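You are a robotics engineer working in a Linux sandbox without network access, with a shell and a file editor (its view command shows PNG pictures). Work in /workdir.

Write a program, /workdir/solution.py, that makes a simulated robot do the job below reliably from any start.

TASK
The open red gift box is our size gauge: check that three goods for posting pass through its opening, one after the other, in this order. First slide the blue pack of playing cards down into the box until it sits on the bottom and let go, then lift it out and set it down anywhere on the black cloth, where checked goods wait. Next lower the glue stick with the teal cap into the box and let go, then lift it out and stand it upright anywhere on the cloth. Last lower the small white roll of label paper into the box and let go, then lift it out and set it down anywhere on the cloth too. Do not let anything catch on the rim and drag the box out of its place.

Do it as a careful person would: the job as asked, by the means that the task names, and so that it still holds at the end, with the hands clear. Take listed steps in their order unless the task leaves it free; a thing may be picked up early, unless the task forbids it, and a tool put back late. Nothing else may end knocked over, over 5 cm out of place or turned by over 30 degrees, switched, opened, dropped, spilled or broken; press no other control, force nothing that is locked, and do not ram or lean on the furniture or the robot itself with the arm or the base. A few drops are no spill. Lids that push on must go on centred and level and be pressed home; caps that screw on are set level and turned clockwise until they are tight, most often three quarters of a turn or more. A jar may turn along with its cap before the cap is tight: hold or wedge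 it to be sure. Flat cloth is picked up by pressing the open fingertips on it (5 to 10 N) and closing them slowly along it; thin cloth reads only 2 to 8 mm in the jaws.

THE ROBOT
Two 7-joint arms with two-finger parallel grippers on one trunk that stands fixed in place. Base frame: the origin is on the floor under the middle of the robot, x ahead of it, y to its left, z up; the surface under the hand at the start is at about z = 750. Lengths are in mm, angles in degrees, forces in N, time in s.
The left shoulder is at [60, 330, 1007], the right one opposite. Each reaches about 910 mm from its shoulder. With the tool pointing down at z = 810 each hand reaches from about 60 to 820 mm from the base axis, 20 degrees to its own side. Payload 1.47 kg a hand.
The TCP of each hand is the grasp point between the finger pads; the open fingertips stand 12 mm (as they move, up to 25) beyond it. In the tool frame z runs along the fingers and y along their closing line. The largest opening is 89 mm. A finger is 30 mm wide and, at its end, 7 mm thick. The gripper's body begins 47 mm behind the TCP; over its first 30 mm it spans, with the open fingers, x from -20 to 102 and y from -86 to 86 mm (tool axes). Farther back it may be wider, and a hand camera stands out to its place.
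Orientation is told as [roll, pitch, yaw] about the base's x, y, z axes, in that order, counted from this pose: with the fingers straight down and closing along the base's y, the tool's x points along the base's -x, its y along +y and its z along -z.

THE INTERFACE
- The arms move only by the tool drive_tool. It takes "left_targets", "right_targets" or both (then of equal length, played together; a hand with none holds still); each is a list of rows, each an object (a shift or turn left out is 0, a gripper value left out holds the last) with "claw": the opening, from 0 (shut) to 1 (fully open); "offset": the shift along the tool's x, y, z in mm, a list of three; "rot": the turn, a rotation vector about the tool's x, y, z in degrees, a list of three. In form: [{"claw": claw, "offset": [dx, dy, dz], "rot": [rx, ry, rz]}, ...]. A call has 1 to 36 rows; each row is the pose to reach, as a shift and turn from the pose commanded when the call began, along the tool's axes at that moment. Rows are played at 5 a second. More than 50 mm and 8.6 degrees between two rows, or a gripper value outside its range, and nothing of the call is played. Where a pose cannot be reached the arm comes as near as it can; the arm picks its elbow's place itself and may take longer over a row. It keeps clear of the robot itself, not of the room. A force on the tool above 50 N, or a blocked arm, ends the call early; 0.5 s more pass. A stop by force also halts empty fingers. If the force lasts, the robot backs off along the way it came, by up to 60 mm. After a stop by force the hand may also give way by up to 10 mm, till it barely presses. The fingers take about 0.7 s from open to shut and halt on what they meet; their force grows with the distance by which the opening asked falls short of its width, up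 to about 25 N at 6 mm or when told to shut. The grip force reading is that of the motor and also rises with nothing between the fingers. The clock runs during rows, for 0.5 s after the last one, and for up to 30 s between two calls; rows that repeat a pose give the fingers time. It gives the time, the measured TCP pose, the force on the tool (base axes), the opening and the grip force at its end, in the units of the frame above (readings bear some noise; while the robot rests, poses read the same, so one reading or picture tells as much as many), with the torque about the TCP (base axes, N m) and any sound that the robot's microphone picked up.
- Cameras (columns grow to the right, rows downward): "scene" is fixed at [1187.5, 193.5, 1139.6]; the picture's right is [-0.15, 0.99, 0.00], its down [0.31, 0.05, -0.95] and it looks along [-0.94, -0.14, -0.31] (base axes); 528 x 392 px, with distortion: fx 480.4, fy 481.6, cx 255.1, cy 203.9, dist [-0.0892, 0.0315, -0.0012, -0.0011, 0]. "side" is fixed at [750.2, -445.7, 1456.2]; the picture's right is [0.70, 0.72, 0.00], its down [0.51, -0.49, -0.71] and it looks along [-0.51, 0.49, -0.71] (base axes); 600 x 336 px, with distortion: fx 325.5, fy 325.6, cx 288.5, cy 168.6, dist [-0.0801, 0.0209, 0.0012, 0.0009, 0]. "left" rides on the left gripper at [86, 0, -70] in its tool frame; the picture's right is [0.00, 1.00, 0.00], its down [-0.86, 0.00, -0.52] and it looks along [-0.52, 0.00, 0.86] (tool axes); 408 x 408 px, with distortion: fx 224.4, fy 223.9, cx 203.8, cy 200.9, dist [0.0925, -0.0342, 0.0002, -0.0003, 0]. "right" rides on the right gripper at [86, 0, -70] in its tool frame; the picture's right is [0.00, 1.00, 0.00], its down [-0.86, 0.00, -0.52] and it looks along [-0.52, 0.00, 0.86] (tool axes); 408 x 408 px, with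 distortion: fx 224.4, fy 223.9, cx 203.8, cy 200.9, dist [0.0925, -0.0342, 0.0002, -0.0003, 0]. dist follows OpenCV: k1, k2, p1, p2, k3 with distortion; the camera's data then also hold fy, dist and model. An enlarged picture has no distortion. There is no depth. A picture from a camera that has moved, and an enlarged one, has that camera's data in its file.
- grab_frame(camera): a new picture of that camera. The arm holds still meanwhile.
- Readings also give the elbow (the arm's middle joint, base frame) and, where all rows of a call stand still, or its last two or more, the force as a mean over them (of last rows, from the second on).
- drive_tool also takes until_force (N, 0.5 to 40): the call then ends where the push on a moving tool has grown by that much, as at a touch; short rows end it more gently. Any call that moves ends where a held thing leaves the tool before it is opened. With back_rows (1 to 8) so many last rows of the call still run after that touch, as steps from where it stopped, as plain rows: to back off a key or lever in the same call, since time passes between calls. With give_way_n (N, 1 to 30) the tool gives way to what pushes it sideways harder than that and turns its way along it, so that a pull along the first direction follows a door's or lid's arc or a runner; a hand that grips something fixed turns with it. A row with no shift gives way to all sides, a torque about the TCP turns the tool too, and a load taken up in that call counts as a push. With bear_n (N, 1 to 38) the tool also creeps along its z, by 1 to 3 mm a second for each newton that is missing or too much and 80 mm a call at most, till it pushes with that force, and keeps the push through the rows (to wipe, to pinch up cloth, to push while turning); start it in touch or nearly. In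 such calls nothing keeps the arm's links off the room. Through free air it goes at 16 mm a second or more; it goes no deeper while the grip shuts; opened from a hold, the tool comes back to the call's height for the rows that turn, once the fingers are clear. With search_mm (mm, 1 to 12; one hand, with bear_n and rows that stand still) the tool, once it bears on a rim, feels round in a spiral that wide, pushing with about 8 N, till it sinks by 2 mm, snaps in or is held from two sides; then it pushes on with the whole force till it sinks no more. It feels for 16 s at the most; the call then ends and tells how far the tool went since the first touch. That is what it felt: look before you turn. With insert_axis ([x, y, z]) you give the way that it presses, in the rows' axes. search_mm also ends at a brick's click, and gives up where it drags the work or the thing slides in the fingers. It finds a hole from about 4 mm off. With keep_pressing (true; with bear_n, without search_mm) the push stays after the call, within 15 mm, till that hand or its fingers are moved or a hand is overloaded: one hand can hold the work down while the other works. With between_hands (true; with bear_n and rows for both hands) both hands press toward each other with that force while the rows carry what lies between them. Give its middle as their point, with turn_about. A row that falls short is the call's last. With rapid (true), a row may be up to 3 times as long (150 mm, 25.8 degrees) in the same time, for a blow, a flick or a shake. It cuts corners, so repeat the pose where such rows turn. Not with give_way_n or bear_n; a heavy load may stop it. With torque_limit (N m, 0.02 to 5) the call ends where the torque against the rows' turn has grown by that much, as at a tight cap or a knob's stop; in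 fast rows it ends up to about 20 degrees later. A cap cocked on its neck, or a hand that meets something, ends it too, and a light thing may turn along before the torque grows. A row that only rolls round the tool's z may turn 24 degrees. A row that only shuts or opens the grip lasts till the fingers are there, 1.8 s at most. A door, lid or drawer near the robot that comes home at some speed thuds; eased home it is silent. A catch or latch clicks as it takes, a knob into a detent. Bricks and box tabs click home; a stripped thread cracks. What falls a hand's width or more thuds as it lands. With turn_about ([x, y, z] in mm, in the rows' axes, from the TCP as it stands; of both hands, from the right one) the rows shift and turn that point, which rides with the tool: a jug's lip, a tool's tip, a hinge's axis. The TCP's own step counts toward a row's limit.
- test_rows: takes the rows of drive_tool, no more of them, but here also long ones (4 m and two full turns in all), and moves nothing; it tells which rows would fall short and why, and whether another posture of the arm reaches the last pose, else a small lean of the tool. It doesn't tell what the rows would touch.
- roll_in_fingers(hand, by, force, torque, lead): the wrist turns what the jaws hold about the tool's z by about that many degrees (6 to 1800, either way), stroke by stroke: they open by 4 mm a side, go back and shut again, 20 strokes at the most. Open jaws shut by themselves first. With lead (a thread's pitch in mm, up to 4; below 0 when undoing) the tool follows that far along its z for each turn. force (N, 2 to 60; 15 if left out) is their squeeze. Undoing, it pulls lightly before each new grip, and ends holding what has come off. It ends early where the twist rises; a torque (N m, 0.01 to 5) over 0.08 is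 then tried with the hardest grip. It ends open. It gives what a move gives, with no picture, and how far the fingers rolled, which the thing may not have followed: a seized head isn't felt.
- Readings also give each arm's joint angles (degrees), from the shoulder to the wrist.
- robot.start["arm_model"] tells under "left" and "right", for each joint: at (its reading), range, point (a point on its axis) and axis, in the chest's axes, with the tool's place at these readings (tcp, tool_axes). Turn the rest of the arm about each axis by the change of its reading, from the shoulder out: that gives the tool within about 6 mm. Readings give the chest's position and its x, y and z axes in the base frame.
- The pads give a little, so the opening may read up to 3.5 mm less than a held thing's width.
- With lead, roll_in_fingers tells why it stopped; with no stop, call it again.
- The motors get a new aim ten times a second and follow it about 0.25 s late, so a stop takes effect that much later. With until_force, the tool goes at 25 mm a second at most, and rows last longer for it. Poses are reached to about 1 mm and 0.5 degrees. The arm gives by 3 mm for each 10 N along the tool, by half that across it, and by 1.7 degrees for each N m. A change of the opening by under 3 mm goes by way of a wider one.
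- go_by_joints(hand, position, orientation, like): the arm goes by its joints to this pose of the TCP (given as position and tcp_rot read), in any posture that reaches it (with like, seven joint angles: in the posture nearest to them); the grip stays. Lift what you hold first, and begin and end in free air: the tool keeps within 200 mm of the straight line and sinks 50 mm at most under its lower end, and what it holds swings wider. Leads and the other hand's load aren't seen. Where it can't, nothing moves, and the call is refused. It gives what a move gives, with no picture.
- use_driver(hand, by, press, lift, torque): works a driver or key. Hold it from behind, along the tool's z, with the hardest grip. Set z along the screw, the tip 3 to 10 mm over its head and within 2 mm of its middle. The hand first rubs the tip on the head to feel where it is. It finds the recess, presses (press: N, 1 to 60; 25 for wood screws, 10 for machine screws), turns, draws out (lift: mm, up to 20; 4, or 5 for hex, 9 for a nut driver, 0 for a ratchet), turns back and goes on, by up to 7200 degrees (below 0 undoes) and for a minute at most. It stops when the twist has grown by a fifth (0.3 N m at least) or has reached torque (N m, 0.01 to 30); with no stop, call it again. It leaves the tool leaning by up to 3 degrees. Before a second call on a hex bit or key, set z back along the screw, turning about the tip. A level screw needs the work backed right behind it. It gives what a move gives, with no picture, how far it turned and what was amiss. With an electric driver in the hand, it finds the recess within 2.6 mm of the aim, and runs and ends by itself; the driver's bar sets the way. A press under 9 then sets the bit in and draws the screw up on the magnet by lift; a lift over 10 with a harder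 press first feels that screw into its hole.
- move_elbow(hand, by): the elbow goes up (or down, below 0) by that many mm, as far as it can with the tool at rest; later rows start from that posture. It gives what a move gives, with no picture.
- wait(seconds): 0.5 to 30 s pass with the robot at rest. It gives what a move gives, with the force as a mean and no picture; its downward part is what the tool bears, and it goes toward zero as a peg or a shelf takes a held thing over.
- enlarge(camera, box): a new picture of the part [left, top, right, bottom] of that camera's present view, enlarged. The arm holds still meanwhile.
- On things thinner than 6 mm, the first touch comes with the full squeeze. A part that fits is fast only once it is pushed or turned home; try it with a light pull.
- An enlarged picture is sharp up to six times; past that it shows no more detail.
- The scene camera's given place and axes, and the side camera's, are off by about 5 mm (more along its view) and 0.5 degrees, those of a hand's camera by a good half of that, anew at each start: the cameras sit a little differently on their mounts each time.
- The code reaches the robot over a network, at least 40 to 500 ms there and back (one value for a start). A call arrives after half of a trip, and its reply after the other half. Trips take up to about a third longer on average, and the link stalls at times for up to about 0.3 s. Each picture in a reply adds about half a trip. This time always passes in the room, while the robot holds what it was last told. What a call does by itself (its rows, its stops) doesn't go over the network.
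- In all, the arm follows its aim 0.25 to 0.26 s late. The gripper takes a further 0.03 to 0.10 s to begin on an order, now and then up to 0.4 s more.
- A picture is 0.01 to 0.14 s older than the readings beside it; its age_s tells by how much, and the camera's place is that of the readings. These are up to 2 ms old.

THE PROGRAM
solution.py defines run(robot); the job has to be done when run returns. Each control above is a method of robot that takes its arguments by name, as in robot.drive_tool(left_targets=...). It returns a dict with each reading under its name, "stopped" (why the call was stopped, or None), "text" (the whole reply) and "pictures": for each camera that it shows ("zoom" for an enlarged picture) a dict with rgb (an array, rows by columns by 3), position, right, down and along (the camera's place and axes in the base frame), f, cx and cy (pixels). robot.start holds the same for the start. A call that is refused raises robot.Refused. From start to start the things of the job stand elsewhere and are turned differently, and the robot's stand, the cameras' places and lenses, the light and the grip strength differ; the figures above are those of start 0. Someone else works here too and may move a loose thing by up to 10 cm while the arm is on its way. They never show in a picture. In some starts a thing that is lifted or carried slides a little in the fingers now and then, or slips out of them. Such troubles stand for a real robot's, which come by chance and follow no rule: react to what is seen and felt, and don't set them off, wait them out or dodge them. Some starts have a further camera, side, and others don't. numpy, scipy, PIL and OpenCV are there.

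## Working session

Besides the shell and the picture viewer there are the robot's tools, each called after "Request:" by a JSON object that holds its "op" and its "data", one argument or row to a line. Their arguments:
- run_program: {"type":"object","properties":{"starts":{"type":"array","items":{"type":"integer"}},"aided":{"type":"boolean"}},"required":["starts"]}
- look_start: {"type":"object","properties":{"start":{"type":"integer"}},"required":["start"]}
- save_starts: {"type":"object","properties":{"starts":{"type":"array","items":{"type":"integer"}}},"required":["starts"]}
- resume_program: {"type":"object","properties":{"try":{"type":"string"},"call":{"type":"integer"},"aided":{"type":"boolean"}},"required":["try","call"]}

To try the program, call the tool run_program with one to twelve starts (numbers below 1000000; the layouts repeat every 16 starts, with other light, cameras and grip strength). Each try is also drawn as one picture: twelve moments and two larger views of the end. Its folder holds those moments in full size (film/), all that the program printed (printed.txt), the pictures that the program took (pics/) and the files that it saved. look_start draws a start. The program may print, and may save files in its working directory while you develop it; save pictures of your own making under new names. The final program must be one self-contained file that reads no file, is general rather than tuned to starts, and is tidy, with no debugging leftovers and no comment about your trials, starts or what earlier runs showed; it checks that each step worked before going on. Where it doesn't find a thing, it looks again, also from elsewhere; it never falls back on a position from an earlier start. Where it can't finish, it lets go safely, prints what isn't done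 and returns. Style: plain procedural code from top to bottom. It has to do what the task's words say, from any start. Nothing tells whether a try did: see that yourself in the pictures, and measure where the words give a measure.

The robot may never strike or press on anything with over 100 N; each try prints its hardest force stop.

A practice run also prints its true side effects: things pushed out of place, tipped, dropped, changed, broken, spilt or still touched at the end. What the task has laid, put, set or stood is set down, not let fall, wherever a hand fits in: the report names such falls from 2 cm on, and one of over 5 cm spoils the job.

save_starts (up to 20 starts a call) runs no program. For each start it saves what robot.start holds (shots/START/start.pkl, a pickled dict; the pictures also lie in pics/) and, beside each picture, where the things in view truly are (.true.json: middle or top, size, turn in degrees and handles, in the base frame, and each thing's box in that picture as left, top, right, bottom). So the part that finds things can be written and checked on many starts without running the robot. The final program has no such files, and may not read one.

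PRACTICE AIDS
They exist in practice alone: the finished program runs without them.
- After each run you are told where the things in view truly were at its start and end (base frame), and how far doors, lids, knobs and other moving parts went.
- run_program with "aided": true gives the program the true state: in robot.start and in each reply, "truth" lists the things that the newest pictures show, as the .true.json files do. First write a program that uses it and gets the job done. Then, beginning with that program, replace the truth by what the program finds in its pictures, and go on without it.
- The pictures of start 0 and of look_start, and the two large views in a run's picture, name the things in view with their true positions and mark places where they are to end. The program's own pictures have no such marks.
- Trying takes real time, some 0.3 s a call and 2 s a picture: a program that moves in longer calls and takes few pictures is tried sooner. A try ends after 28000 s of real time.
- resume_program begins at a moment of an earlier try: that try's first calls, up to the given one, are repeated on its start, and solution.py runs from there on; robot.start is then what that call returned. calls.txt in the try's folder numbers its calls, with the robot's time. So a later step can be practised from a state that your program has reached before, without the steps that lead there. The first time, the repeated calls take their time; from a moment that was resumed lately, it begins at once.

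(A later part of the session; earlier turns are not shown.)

View /workdir/out/a.png

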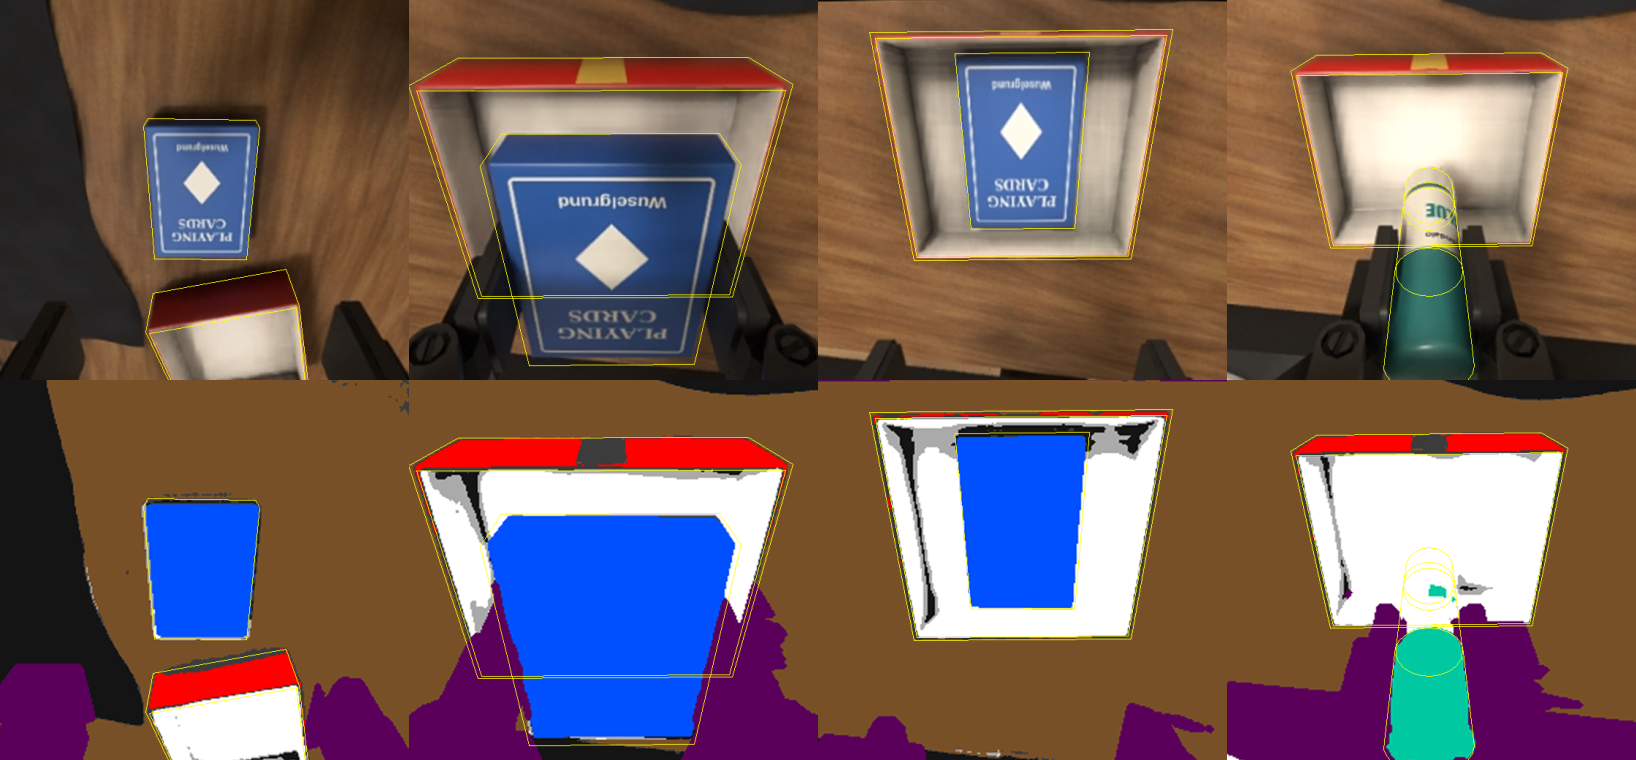

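```bash
cd /workdir; ls; ls runs; wc -l src/*.py; cat build.sh; cat src/a_head.py src/b_vision.py
```

```text
__pycache__
build.sh
out
pics
runs
shots
solution.py
src
start0
tools
002_start0
003_start0
004_start0
004_start1
005_start0
005_start1
   94 src/a_head.py
  210 src/b_vision.py
  140 src/c_motion.py
  202 src/d_world.py
  164 src/e_plan.py
  158 src/f_job.py
   71 src/z_dev.py
 1039 total
cd /workdir; cat src/[a-f]_*.py > solution.py; if [ "$1" = dev ]; then cat src/z_dev.py >> solution.py; fi; python3 -m py_compile solution.py
"""Pass the cards, the glue stick and the label roll through the gift box, then onto the cloth."""
import cv2
import numpy as np
from scipy import ndimage
from scipy.optimize import least_squares, minimize
from scipy.spatial.transform import Rotation

TABLE = 750.0
FLOOR = TABLE + 4.0
RIM = TABLE + 42.0
HANDS = ("right", "left")
SHOULDER = {"right": np.array([60.0, -330.0]), "left": np.array([60.0, 330.0])}
REACH = (230.0, 685.0)
FULL_OPEN = 89.0
GOODS = ("cards", "glue", "roll")
WORDS = {"cards": "the pack of cards", "glue": "the glue stick", "roll": "the label roll", "box": "the gift box"}


# ---------------------------------------------------------------- geometry

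def turn(axes, angles):
    return Rotation.from_euler(axes, angles, degrees=True).as_matrix()


def tool_axes(yaw, tilt=0.0):
    """Tool axes for a heading and a tilt about the closing line; a tilt above 0 raises the camera's side."""
    return turn("ZY", [yaw, tilt]) @ np.diag([-1.0, 1.0, -1.0])


def heading(v):
    return float(np.degrees(np.arctan2(v[1], v[0])))


def unit(angle):
    return np.array([np.cos(np.radians(angle)), np.sin(np.radians(angle)), 0.0])


def wrap(angle, period=360.0):
    return (angle + period / 2) % period - period / 2


def apart(a, b):
    return float(np.linalg.norm(np.asarray(a)[:2] - np.asarray(b)[:2]))


def at_height(p, z):
    return np.array([p[0], p[1], z], float)


def tip_length(opening):
    """How far the fingertips stand beyond the TCP: they advance on an arc as they shut."""
    return float(np.sqrt(55.0 ** 2 - (opening / 2 - 9.0) ** 2) - 30.0)


def block(xs, ys, zs):
    return np.array([[x, y, z] for x in xs for y in ys for z in zs], float)


def barrel(*rings):
    return np.array([radius * unit(a) + [0, 0, z] for radius, z in rings for a in range(0, 360, 18)])


# Convex parts of each thing about its middle, with the colour that each part shows.
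PARTS = {
    "cards": [("blue", block((-33, 33), (-46, 46), (-9.5, 9.5)))],
    "glue": [("label", barrel((12, -48.5), (12, -35))), ("print", barrel((12, -35), (12, -30))),
             ("label", barrel((12, -30), (12, 9))), ("teal", barrel((12.3, 9), (12.3, 43), (9, 47), (3, 48.5)))],
    "roll": [("paper", barrel((15.5, -26), (15.5, 26)))],
    "box": [("red", block((-65.5, 65.5), (-55.5, 55.5), (-21, 21))), ("lining", block((-63.5, 63.5), (-53.5, 53.5), (21,)))],
}
# The ways each thing can rest: its turn, the height of its middle, and the turn after which it looks the same.
RESTS = {
    "cards": {"flat": (np.eye(3), 9.5, 180), "side": (turn("y", 90), 33.0, 180), "end": (turn("x", 90), 46.0, 180)},
    "glue": {"upright": (np.eye(3), 48.5, 0), "lying": (turn("y", 90), 12.3, 360)},
    "roll": {"lying": (turn("y", 90), 15.5, 180), "upright": (np.eye(3), 26.0, 0)},
    "box": {"flat": (np.eye(3), 21.0, 180)},
}


def resting(name, rest, xy, yaw, ground):
    """A thing that rests at a place, as a record with its middle and axes."""
    lean, height, _ = RESTS[name][rest]
    return {"name": name, "rest": rest, "yaw": float(yaw), "ground": ground,
            "at": at_height(xy, ground + height), "axes": turn("z", yaw) @ lean}


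def corners(thing):
    return np.vstack([points for _, points in PARTS[thing["name"]]]) @ thing["axes"].T + thing["at"]


def in_box(p, box, margin=0.0):
    local = (at_height(p, 0) - at_height(box["at"], 0)) @ box["axes"]
    return abs(local[0]) < 62 - margin and abs(local[1]) < 52 - margin


# ---------------------------------------------------------------- pictures

def wood_tone(rgb):
    """Colour ratios and brightness of the table's wood, the reference for all other colours."""
    pixels = rgb[:230].reshape(-1, 3) + 2.0
    u, v = np.log(pixels[:, 0] / pixels[:, 1]), np.log(pixels[:, 2] / pixels[:, 1])
    wood = (u > 0.0) & (u < 0.7) & (u - v > 0.28) & (v < -0.1) & (pixels[:, 1] > 35)
    if wood.sum() < 4000:
        return None
    return np.array([np.median(u[wood]), np.median(v[wood]), np.median(pixels[wood, 1])])


def project(view, points):
    local = (points - view["at"]) @ view["axes"]
    return local[:, :2] / np.maximum(local[:, 2:], 5.0) * view["f"] + view["centre"]


def on_plane(view, pixel, z):
    ray = view["axes"] @ np.append((np.asarray(pixel) - view["centre"]) / view["f"], 1.0)
    return view["at"] + ray * (z - view["at"][2]) / min(ray[2], -0.05)


def paint(image, pixels, value, origin=(0, 0)):
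    hull = cv2.convexHull(np.round(np.clip(pixels - origin, -2000, 2000) * 16).astype(np.int32))
    cv2.fillConvexPoly(image, hull, value, shift=4)


def finger_zone(view, tcp, axes, opening):
    """The part of a hand camera's picture in which its own gripper may show."""
    zone = np.zeros(view["size"], np.uint8)
    tip, inner = tip_length(opening), opening / 2
    for side in (-1, 1):
        plate = block((-19, 19), (side * (inner - 4), side * (inner + 17)), (tip + 4, tip - 45))
        links = block((-22, 22), (side * (inner - 4), side * (inner + 30)), (tip - 34,))
        links = np.vstack([links, block((-22, 22), (side * 4, side * 92), (-50,))])
        for part in (plate, links):
            paint(zone, project(view, part @ axes.T + tcp), 1)
    return zone > 0


def ramp(value, edge, width):
    return np.clip((value - edge) / width, -1.0, 1.0)


def without_print(rate, size):
    """Close over the lettering and highlights inside a coloured patch."""
    rate = cv2.morphologyEx(rate.astype(np.float32), cv2.MORPH_CLOSE, np.ones((size, size)))
    return np.where(ndimage.binary_erosion(ndimage.binary_fill_holes(rate > 0), iterations=2), 1.0, rate)


def read_picture(picture, tone, mount, tcp, axes, opening):
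    """Straighten a hand camera's picture and rate each pixel from -1 to 1 for each colour."""
    rgb, f = picture["rgb"], picture["f"]
    lens = np.array([[f, 0, picture["cx"]], [0, picture.get("fy", f), picture["cy"]], [0, 0, 1]])
    plain = np.array([[f, 0, picture["cx"]], [0, f, picture["cy"]], [0, 0, 1]])
    maps = cv2.initUndistortRectifyMap(lens, np.array(picture.get("dist", np.zeros(5)), float), None, plain,
                                       rgb.shape[1::-1], cv2.CV_32FC1)
    image = cv2.remap(cv2.GaussianBlur(rgb.astype(np.float32), (0, 0), 0.6), *maps, cv2.INTER_LINEAR) + 2.0
    shown = cv2.remap(np.ones(rgb.shape[:2], np.float32), *maps, cv2.INTER_LINEAR) > 0.99
    camera = np.column_stack([picture["right"], picture["down"], picture["along"]])
    view = {"at": picture["position"] + axes @ mount, "axes": camera, "f": f, "size": rgb.shape[:2],
            "centre": np.array([picture["cx"], picture["cy"]]), "tcp": tcp, "tool": axes}
    body_edge = project(view, tcp + np.array([[24.0, 0.0, -47.0]]) @ axes.T)[0, 1]
    shown[int(body_edge) - 12:] = False

    glare = ramp(image.min(axis=2), 236, 6)
    u = np.log(image[..., 0] / image[..., 1]) - tone[0] + 0.30
    v = np.log(image[..., 2] / image[..., 1]) - tone[1] - 0.37
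    light = image[..., 1] / tone[2]
    blue = np.minimum(ramp(np.minimum(v - u, 2.5 * v), 0.38, 0.3), ramp(image[..., 2] / tone[2], 0.45, 0.2))
    teal = np.minimum.reduce([ramp(-u, 0.25, 0.2), ramp(-u - 2 * v, 0.1, 0.2), ramp(light, 0.25, 0.08)])
    red = np.minimum(ramp(u, 0.62, 0.15), ramp(image[..., 0] / tone[2], 0.45, 0.1))
    grey = np.minimum.reduce([ramp(v - u, -0.40, 0.1), -blue, -teal])
    lining = np.maximum(np.minimum(grey, ramp(light, 0.72, 0.1)), glare)
    paper = np.maximum(np.minimum(ramp(v - u, -0.33, 0.1), np.minimum(lining, ramp(light, 1.0, 0.2))), glare)
    blue, teal = without_print(blue, 9), without_print(teal, 3)

    zone = finger_zone(view, tcp, axes, opening)
    finger = zone & (light < 0.8) & (np.maximum(blue, teal) < 0)
    view["shown"] = shown & ~ndimage.binary_dilation(finger, iterations=2)
    view["open"] = shown & ~zone
    view["light"] = light
    view["wood"] = (np.abs(u - 0.30) < 0.16) & (np.abs(v + 0.40) < 0.2)
    view["dark"] = (np.abs(u) < 0.2) & (np.abs(v - 0.05) < 0.2) & (light < 0.72)
    covered = np.maximum(blue, teal) > 0
    view["bare"] = view["wood"] | view["dark"] | (red > 0)
    rates = {"blue": np.where(red > 0, 0, blue), "teal": teal, "paper": np.where(red > 0, 0, paper),
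             "label": np.where(teal > 0, 0.5, np.where(red > 0, 0, lining)),
             "print": np.where(teal > 0, 1.0, np.minimum(lining, 0)),
             "red": np.where(covered, 0, red), "lining": np.where(covered, 0, lining)}
    view["rates"] = {colour: (rate * view["shown"]).astype(np.float32) for colour, rate in rates.items()}
    return view


def cover(view, thing):
    """The window of the picture around a thing, and in it the number of the part that each pixel shows."""
    shapes = [project(view, points @ thing["axes"].T + thing["at"]) for _, points in PARTS[thing["name"]]]
    limit = np.array(view["size"][::-1])
    low = np.clip(np.vstack(shapes).min(axis=0) - 10, 0, limit - 1).astype(int)
    high = np.clip(np.vstack(shapes).max(axis=0) + 11, low + 1, limit).astype(int)
    labels = np.zeros((high - low)[::-1], np.uint8)
    for number, pixels in enumerate(shapes, 1):
        paint(labels, pixels, number, low)
    return np.s_[low[1]:high[1], low[0]:high[0]], labels


def agreement(view, thing):
    window, labels = cover(view, thing)
    return sum(float(view["rates"][colour][window][labels == number].sum())
               for number, (colour, _) in enumerate(PARTS[thing["name"]], 1))


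def fit(view, build, start, steps):
    """Vary the numbers that build a thing until its outline agrees best with the picture."""
    best = np.array(start, float)
    for scale in (1.0, 0.3):
        simplex = np.vstack([best, best + np.diag(steps) * scale])
        best = minimize(lambda x: -agreement(view, build(x)), best, method="Nelder-Mead",
                        options={"initial_simplex": simplex, "xatol": 0.1, "fatol": 2.0, "maxfev": 80 * len(best)}).x
    return judge(view, build(best))


def judge(view, thing):
    """Add how much of the thing is in view, how well it is filled, and what lies around it."""
    window, labels = cover(view, thing)
    shown, inside = view["shown"][window], labels > 0
    whole = cv2.contourArea(cv2.convexHull(project(view, corners(thing)).astype(np.float32)))
    ring = ndimage.binary_dilation(inside, iterations=7) & ~ndimage.binary_dilation(inside, iterations=2) & shown
    rates = [view["rates"][colour][window] for colour, _ in PARTS[thing["name"]]]
    rated = sum(np.abs(rate[labels == number]).sum() for number, rate in enumerate(rates, 1))
    key = view["rates"][KEY_COLOUR[thing["name"]]][window]
    thing["seen"] = min(1.0, (inside & shown).sum() / max(whole, 1.0))
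    thing["score"] = agreement(view, thing)
    thing["fill"] = thing["score"] / max(rated, 1.0)
    thing["spill"] = float((key[ring] > 0).mean()) if ring.any() else 1.0
    thing["alone"] = float(view["bare"][window][ring].mean()) if ring.any() else 0.0
    return thing


KEY_COLOUR = {"cards": "blue", "glue": "teal", "roll": "paper", "box": "lining"}
KEY_AREA = {"cards": (500, 16000), "glue": (150, 3000), "roll": (350, 4500), "box": (3500, 40000)}


def fit_resting(view, name, rest, xy, yaw, ground):
    if RESTS[name][rest][2] == 0:
        return fit(view, lambda x: resting(name, rest, x, 0.0, ground), xy[:2], [6, 6])
    return fit(view, lambda x: resting(name, rest, x[:2], x[2], ground), [xy[0], xy[1], yaw], [6, 6, 10])


def fits_at_blob(view, name, pixel, box):
    """The best fit of each way of resting to a patch of the thing's colour."""
    for rest, (_, height, period) in RESTS[name].items():
        guesses = []
        for yaw in range(0, max(period, 1), 20):
            model = resting(name, rest, (0, 0), yaw, TABLE)
            patch = model["axes"] @ PARTS[name][-1][1].mean(axis=0)
            xy = on_plane(view, pixel, TABLE + height + patch[2]) - patch
            ground = FLOOR if name != "box" and box is not None and in_box(xy, box) else TABLE
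            guesses.append(resting(name, rest, xy, yaw, ground))
        guesses.sort(key=lambda guess: -agreement(view, guess))
        for guess in guesses[:2]:
            yield fit_resting(view, name, rest, guess["at"], guess["yaw"], guess["ground"])


def candidates(view, name, box=None):
    """The best fit at each patch of the thing's colour that has about the thing's size."""
    mask = cv2.morphologyEx((view["rates"][KEY_COLOUR[name]] > 0).astype(np.uint8), cv2.MORPH_OPEN, np.ones((3, 3)))
    count, _, stats, middles = cv2.connectedComponentsWithStats(mask)
    found = []
    for i in range(1, count):
        place = on_plane(view, middles[i], TABLE + 25)
        depth = (place - view["at"]) @ view["axes"][:, 2]
        area = stats[i, cv2.CC_STAT_AREA] * (depth / view["f"]) ** 2
        if depth < 520 and place[0] > 120 and KEY_AREA[name][0] < area < KEY_AREA[name][1]:
            fits = list(fits_at_blob(view, name, middles[i], box))
            usual = next(iter(RESTS[name]))
            found.append(max(fits, key=lambda thing: thing["score"] * (1.2 if thing["rest"] == usual else 1.0)))
    return found


def hide(view, mask):
    view["shown"] = view["shown"] & ~mask
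    for rate in view["rates"].values():
        rate[mask] = 0


def roll_in_box(view, box):
    """The white roll on the box's white bottom shows only as a bright patch edged by its own shadow."""
    bottom = np.zeros(view["size"], np.uint8)
    paint(bottom, project(view, block((-62, 62), (-52, 52), (21,)) @ box["axes"].T + box["at"]), 1)
    inside = ndimage.binary_erosion(bottom, iterations=3) & view["shown"]
    if judge(view, dict(box))["seen"] < 0.8 or apart(view["at"], box["at"]) > 0.75 * (view["at"][2] - RIM):
        return None
    blur = 4.5 * view["f"] / np.linalg.norm(box["at"] - view["at"])
    shade = np.log(view["light"])
    around = ndimage.gaussian_filter(shade * inside, blur) / np.maximum(ndimage.gaussian_filter(inside * 1.0, blur), 1e-3)
    edges = dict(view, rates={"paper": (np.clip((shade - around) / 0.06, -1, 1) * inside).astype(np.float32)})
    guesses = []
    for x in np.arange(-45, 46, 6):
        for y in np.arange(-36, 37, 6):
            xy = box["at"] + box["axes"] @ [x, y, 0]
            guesses += [resting("roll", "lying", xy, box["yaw"] + yaw, FLOOR) for yaw in range(0, 180, 30)]
            guesses.append(resting("roll", "upright", xy, 0, FLOOR))
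    guesses = [guess for guess in guesses if np.all(np.abs((corners(guess) - box["at"]) @ box["axes"])[:, :2] < [66, 56])]
    guesses.sort(key=lambda guess: -agreement(edges, guess))
    fits = [fit_resting(edges, "roll", guess["rest"], guess["at"], guess["yaw"], FLOOR) for guess in guesses[:5]]
    roll = max(fits, key=lambda thing: thing["score"])
    return roll if roll["fill"] > 0.5 and roll["spill"] < 0.35 else None
```

```bash
cd /workdir; cat src/c_motion.py src/d_world.py
```

```text
# ---------------------------------------------------------------- moving

class Setback(Exception):
    """A step did not work out; the job looks again and tries anew."""


def other(hand):
    return "left" if hand == "right" else "right"


def tool_pose(state, hand):
    now = state["now"]
    return np.array(now[hand + "_position"], float), turn("xyz", now[hand + "_tcp_rot"]) @ tool_axes(0)


def yaw_and_tilt(axes):
    return heading(axes[:, 1]) - 90, float(np.degrees(np.arctan2(axes[2, 0], -axes[2, 2])))


def opening_of(state, hand):
    return float(state["now"][hand + "_gripper_width"])


def bearing(hand, p):
    return heading(np.asarray(p)[:2] - SHOULDER[hand])


def wrist_turn(hand, p, yaw):
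    """The hand's turn against its arm, 0 to 360; the last joint has its ends at both ends of that span."""
    return (yaw - bearing(hand, p)) % 360


def reaches(hand, p):
    return REACH[0] <= apart(p, SHOULDER[hand]) <= REACH[1] and apart(p, SHOULDER[other(hand)]) > 260 and p[0] > 170


def arc(hand, a, b, share):
    """A point on the way from a to b, which curves round the shoulder."""
    radius = (1 - share) * apart(a, SHOULDER[hand]) + share * apart(b, SHOULDER[hand])
    angle = (1 - share) * bearing(hand, a) + share * bearing(hand, b)
    return at_height(SHOULDER[hand], (1 - share) * a[2] + share * b[2]) + radius * unit(angle)


def drive(state, hand, rows, **options):
    """Play rows, and notice when a held thing is gone afterwards."""
    state["now"] = state["robot"].drive_tool(**{hand + "_targets": rows}, **options)
    held = state["held"]
    if held and held["hand"] == hand and opening_of(state, hand) < held["width"] - 12:
        state["held"] = None
        tcp = tool_pose(state, hand)[0]
        old = state["things"][held["name"]]
        state["things"][held["name"]] = dict(resting(held["name"], old["rest"], tcp, old["yaw"], TABLE), unsure=True)
        raise Setback(WORDS[held["name"]] + " slipped out of the fingers")
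    return state["now"]["stopped"]


def move(state, hand, goal, yaw=None, tilt=0.0, opening=None, pace=46.0, touch=None):
    """Go to a pose at up to pace mm a row. With touch, stop at that force; tells whether it was stopped."""
    start, axes = tool_pose(state, hand)
    yaw0, tilt0 = yaw_and_tilt(axes)
    yaw = yaw0 if yaw is None else yaw
    swing = wrist_turn(hand, goal, yaw) - wrist_turn(hand, start, yaw0) + bearing(hand, goal) - bearing(hand, start)
    if abs(wrap(yaw - yaw0)) < 8 and apart(start, goal) < 30:
        swing = wrap(yaw - yaw0)
    length = 16 * max(np.linalg.norm(arc(hand, start, goal, s + 1 / 16) - arc(hand, start, goal, s)) for s in (0, 15 / 16))
    count = max(1, int(np.ceil(max(length / pace, np.hypot(swing, tilt - tilt0) / 8.0))))
    speeds = np.ones(count) if touch else np.r_[1 / 3, 2 / 3, np.ones(max(count - 2, 0)), 0.6, 0.3, 0.1, 0.0]
    shares = np.cumsum(speeds) / speeds.sum()
    for part in np.array_split(shares, int(np.ceil(len(shares) / 36))):
        here, axes = tool_pose(state, hand)
        rows = []
        for share in part:
            wanted = tool_axes(yaw0 + swing * share, tilt0 + (tilt - tilt0) * share)
            row = {"offset": (axes.T @ (arc(hand, start, goal, share) - here)).tolist(),
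                   "rot": Rotation.from_matrix(axes.T @ wanted).as_rotvec(degrees=True).tolist()}
            if opening is not None:
                row["claw"] = min(1.0, opening / FULL_OPEN)
            rows.append(row)
        stopped = drive(state, hand, rows, **({"until_force": touch} if touch else {}))
        if stopped and touch:
            return True
        if stopped:
            raise Setback("the arm was stopped on its way: " + stopped)
    here, axes = tool_pose(state, hand)
    if np.linalg.norm(here - goal) > 12 or abs(wrap(yaw_and_tilt(axes)[0] - yaw)) > 6:
        raise Setback("the " + hand + " arm fell short of a pose")
    return False


def move_exactly(state, hand, goal, yaw, tilt=0.0):
    for _ in range(3):
        here, axes = tool_pose(state, hand)
        if np.linalg.norm(here - goal) < 1.2 and abs(wrap(yaw_and_tilt(axes)[0] - yaw)) < 0.7:
            return
        move(state, hand, goal, yaw, tilt)


def rise(state, hand, z):
    here, axes = tool_pose(state, hand)
    if here[2] < z - 3:
        move(state, hand, at_height(here, z), *yaw_and_tilt(axes), pace=30.0)


def set_fingers(state, hand, opening):
    drive(state, hand, [{"claw": min(1.0, opening / FULL_OPEN)}] * 2)


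def passing_height(state, hand, goal):
    """The lowest TCP height at which the fingers and their load pass over all that stands along the way."""
    here = tool_pose(state, hand)[0]
    way = np.array([arc(hand, here, goal, share)[:2] for share in np.linspace(0, 1, 25)])
    points = obstacles(state)
    near = np.linalg.norm(points[:, None, :2] - way, axis=2).min(axis=1) < 85
    top = max([RIM] + points[near, 2].tolist())
    if state["held"]:
        return top + 20 + corners(state["held"])[:, 2].max()
    return max(top, TABLE + 97) + 45


def travel(state, hand, goal, yaw, tilt=0.0, opening=None):
    """Up, across and down to a pose in free air, with the other arm out of the way."""
    if state["active"] != hand:
        park(state, other(hand))
        state["active"] = hand
    safe = passing_height(state, hand, goal)
    rise(state, hand, safe)
    move(state, hand, at_height(goal, max(goal[2], safe)), yaw, tilt, opening)
    if goal[2] < safe - 3:
        move(state, hand, goal, yaw, tilt)


def park(state, hand):
    spot = np.array([280.0, np.sign(SHOULDER[hand][1]) * 560, TABLE + 290])
    here, axes = tool_pose(state, hand)
    if np.linalg.norm(here - spot) > 30:
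        twist = np.clip(wrist_turn(hand, here, yaw_and_tilt(axes)[0]), 70, 290)
        rise(state, hand, TABLE + 210)
        move(state, hand, spot, bearing(hand, spot) + twist)


# ---------------------------------------------------------------- what is where

CELL = 5.0
GRID = np.stack(np.meshgrid(np.arange(100, 1000, CELL), np.arange(-800, 800, CELL), indexing="ij"), axis=-1)
UNSEEN, WOOD, DARK, CLUTTER, BEHIND = range(5)


def cell_of(p):
    index = np.round((np.asarray(p)[..., :2] - GRID[0, 0]) / CELL).astype(int)
    return tuple(np.moveaxis(np.clip(index, 0, np.array(GRID.shape[:2]) - 1), -1, 0))


def carried(state, view):
    """The held thing as it stands in the room."""
    held = state["held"]
    return dict(held, at=view["tcp"] + view["tool"] @ held["at"], axes=view["tool"] @ held["axes"])


def silhouette(view, things, grow):
    mask = np.zeros(view["size"], np.uint8)
    for thing in things:
        if ((corners(thing) - view["at"]) @ view["axes"][:, 2]).min() > 10:
            paint(mask, project(view, corners(thing)), 1)
    return ndimage.binary_dilation(mask, iterations=grow)


def map_surface(state, view, things):
    """Enter in the table's map what this view shows as bare wood, dark cloth or something else."""
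    kinds = np.where(view["dark"], DARK, np.where(view["wood"], WOOD, CLUTTER)).astype(np.uint8)
    kinds = cv2.medianBlur(kinds, 5)
    kinds[silhouette(view, things, 8)] = BEHIND
    kinds[~view["open"]] = UNSEEN
    points = np.c_[GRID.reshape(-1, 2), np.full(GRID[..., 0].size, TABLE)]
    pixels = np.round(project(view, points)).astype(int)
    steep = np.linalg.norm(points[:, :2] - view["at"][:2], axis=1) < 1.4 * (view["at"][2] - TABLE)
    valid = steep & np.all((pixels >= 0) & (pixels < view["size"][::-1]), axis=1)
    seen = np.zeros(len(points), np.uint8)
    seen[valid] = kinds[pixels[valid, 1], pixels[valid, 0]]
    seen = seen.reshape(GRID.shape[:2])
    fresh = (seen != UNSEEN) & ((seen != BEHIND) | (state["map"] == CLUTTER))
    state["map"][fresh] = seen[fresh]


def cloth_depth(state):
    """For each cell of the map, how far it lies inside the free part of the cloth."""
    dark = ndimage.binary_closing((state["map"] == DARK) & (GRID[..., 0] > 280))
    labels, count = ndimage.label(ndimage.binary_opening(dark, iterations=3))
    sizes = np.bincount(labels.ravel())[1:] * CELL ** 2
    if count == 0 or sizes.max() < 20000:
        return np.zeros(dark.shape)
    return ndimage.distance_transform_edt(labels == 1 + sizes.argmax()) * CELL


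def plausible(thing, expected):
    """Whether a fit can be trusted; more is asked of a thing that turns up where it was not expected."""
    if expected:
        return thing["fill"] > 0.5 and thing["spill"] < 0.3 and thing["alone"] > 0.5
    return thing["fill"] > 0.6 and thing["spill"] < 0.1 and thing["alone"] > 0.85 and thing["seen"] > 0.75


def recognise(state, view, name):
    """The thing in this view, or None. Its last known place is tried first."""
    known, box = state["things"].get(name), state["things"].get("box")
    options = [thing for thing in candidates(view, name, box) if thing["seen"] > 0.75]
    if known and judge(view, dict(known))["seen"] > (0.45 if name == "box" else 0.7):
        ground = FLOOR if name != "box" and box and in_box(known["at"], box) else TABLE
        again = fit_resting(view, name, known["rest"], known["at"], known["yaw"], ground)
        options.append(dict(again, score=again["score"] * 1.15))
    if name == "roll" and box:
        options = [thing for thing in options if not in_box(thing["at"], box, -15)]
    distances = [apart(thing["at"], known["at"]) if known else np.inf for thing in options]
    options = [thing for thing, distance in zip(options, distances) if plausible(thing, distance < 160)
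               and (distance < 250 or not known or known.get("lost"))]
    if name == "roll" and not options and known and box and (known["ground"] == FLOOR or known.get("unsure")):
        return roll_in_box(view, box)
    return max(options, key=lambda thing: thing["score"] * np.sum((thing["at"] - view["at"]) ** 2), default=None)


def take_in(state, hand, picture):
    """Update the things and the map from a hand camera's picture; gives the view and the names seen in it."""
    tone = wood_tone(picture["rgb"])
    if hand not in state["tone"]:
        state["tone"][hand] = tone if tone is not None else np.array([0.30, -0.38, 95.0])
    view = read_picture(picture, state["tone"][hand], state["mount"].get(hand, np.zeros(3)),
                        *tool_pose(state, hand), opening_of(state, hand))
    shapes, seen = [], set()
    if state["held"]:
        measure_hold(state, view)
        shapes.append(carried(state, view))
        hide(view, silhouette(view, shapes, 5))
    for name in ("box",) + GOODS:
        if state["held"] and state["held"]["name"] == name:
            continue
        if name == "roll" and "glue" in seen:
            hide(view, silhouette(view, [state["things"]["glue"]], 3))
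        thing = recognise(state, view, name)
        if thing:
            state["things"][name] = thing
            seen.add(name)
        if name in state["things"]:
            shapes.append(state["things"][name])
            explained = silhouette(view, shapes[-1:], 3)
            view["bare"] = view["bare"] | explained
            if name == "box":
                view["rates"]["label"][explained & (view["rates"]["teal"] < 0)] = 0
    map_surface(state, view, shapes)
    return view, seen


def look(state, hand):
    return take_in(state, hand, state["robot"].grab_frame(camera=hand)["pictures"][hand])[1]


def measure_hold(state, view):
    """Follow how the held thing has slid or swung between the fingers."""
    held = state["held"]

    def build(x):
        return dict(held, at=view["tcp"] + view["tool"] @ (held["at"] + x[:3]),
                    axes=view["tool"] @ turn("y", x[3]) @ held["axes"])

    if held["name"] == "roll":
        return
    thing = fit(view, build, [0, 0, 0, 0], [4, 2, 4, 5])
    if thing["fill"] > 0.6:
        held["at"] = view["tool"].T @ (thing["at"] - view["tcp"]) * [1, 0, 1]
        held["axes"] = view["tool"].T @ thing["axes"]


def look_from_above(state, hand, p, yaw, height=150.0, opening=None):
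    """Put the hand's camera nearly straight over a place and look."""
    spot = at_height(p, TABLE + height) + (35 + 0.13 * height) * unit(yaw)
    limit = REACH[1] + 10 - max(0.0, height - 150) * 0.3
    radius = np.clip(apart(spot, SHOULDER[hand]), REACH[0], limit)
    spot = at_height(SHOULDER[hand], spot[2]) + radius * unit(bearing(hand, spot))
    twist = np.clip(wrist_turn(hand, spot, yaw), 20, 340)
    travel(state, hand, spot, bearing(hand, spot) + twist, opening=opening)
    return look(state, hand)


def lookouts(state, near):
    """Places from which to search the table: round the last known place first, then everywhere."""
    hands = [state["held"]["hand"]] if state["held"] else sorted(HANDS, key=lambda hand: hand != state["active"])
    if near is not None:
        hand = next((hand for hand in hands if apart(near, SHOULDER[hand]) < REACH[1] + 60), hands[0])
        twists = sorted((90, 180, 270), key=lambda twist: abs(twist - present_twist(state, hand)))
        for twist in twists:
            yield hand, near, bearing(hand, near) + twist
    for hand in hands:
        inward = -np.sign(SHOULDER[hand][1])
        for angle, radius in ((45, 400), (40, 620), (5, 620), (5, 380), (-35, 380), (-25, 620)):
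            yield hand, at_height(SHOULDER[hand], 0) + radius * unit(inward * angle), inward * angle + 180


def present_twist(state, hand):
    here, axes = tool_pose(state, hand)
    return wrist_turn(hand, here, yaw_and_tilt(axes)[0])


def search(state, name):
    known = state["things"].get(name)
    for count, (hand, p, yaw) in enumerate(lookouts(state, known["at"] if known else None)):
        if known and count == 3:
            known["lost"] = True
        if name in look_from_above(state, hand, p, yaw, 260.0):
            return
    raise Setback(WORDS[name] + " is not to be found")


def survey_cloth(state):
    """Look at the cloth from above, searching for it first if need be."""
    for hand, p, yaw in lookouts(state, None):
        if cloth_depth(state).any():
            break
        look_from_above(state, hand, p, yaw, 260.0)
    if not cloth_depth(state).any():
        raise Setback("the black cloth is not to be found")
    middle = GRID[cloth_depth(state) > 0].mean(axis=0)
    hand = state["held"]["hand"] if state["held"] else min(HANDS, key=lambda hand: apart(middle, SHOULDER[hand]))
    twist = 335 if present_twist(state, hand) > 180 else 25
    look_from_above(state, hand, middle - [70, 0], bearing(hand, middle) + twist, 270.0)


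def calibrate(state, hand, name):
    """Find how the hand's camera sits on its mount: seen from two opposite sides, a thing must be at one place."""
    if reaches(hand, state["things"]["box"]["at"]):
        name = "box"
    twists = (270, 90) if present_twist(state, hand) > 180 else (90, 270)
    places, axes = [], []
    for twist in twists:
        p = state["things"][name]["at"]
        if name not in look_from_above(state, hand, p, bearing(hand, p) + twist, 175.0):
            search(state, name)
            return
        places.append(state["things"][name]["at"])
        axes.append(tool_pose(state, hand)[1][:2, :2])
    error = np.linalg.solve(axes[0] - axes[1], (places[0] - places[1])[:2])
    if np.linalg.norm(error) < 9:
        state["mount"][hand] = -np.append(error, 0.0)
        state["things"][name]["at"] = places[1] - np.append(axes[1] @ error, 0.0)
```

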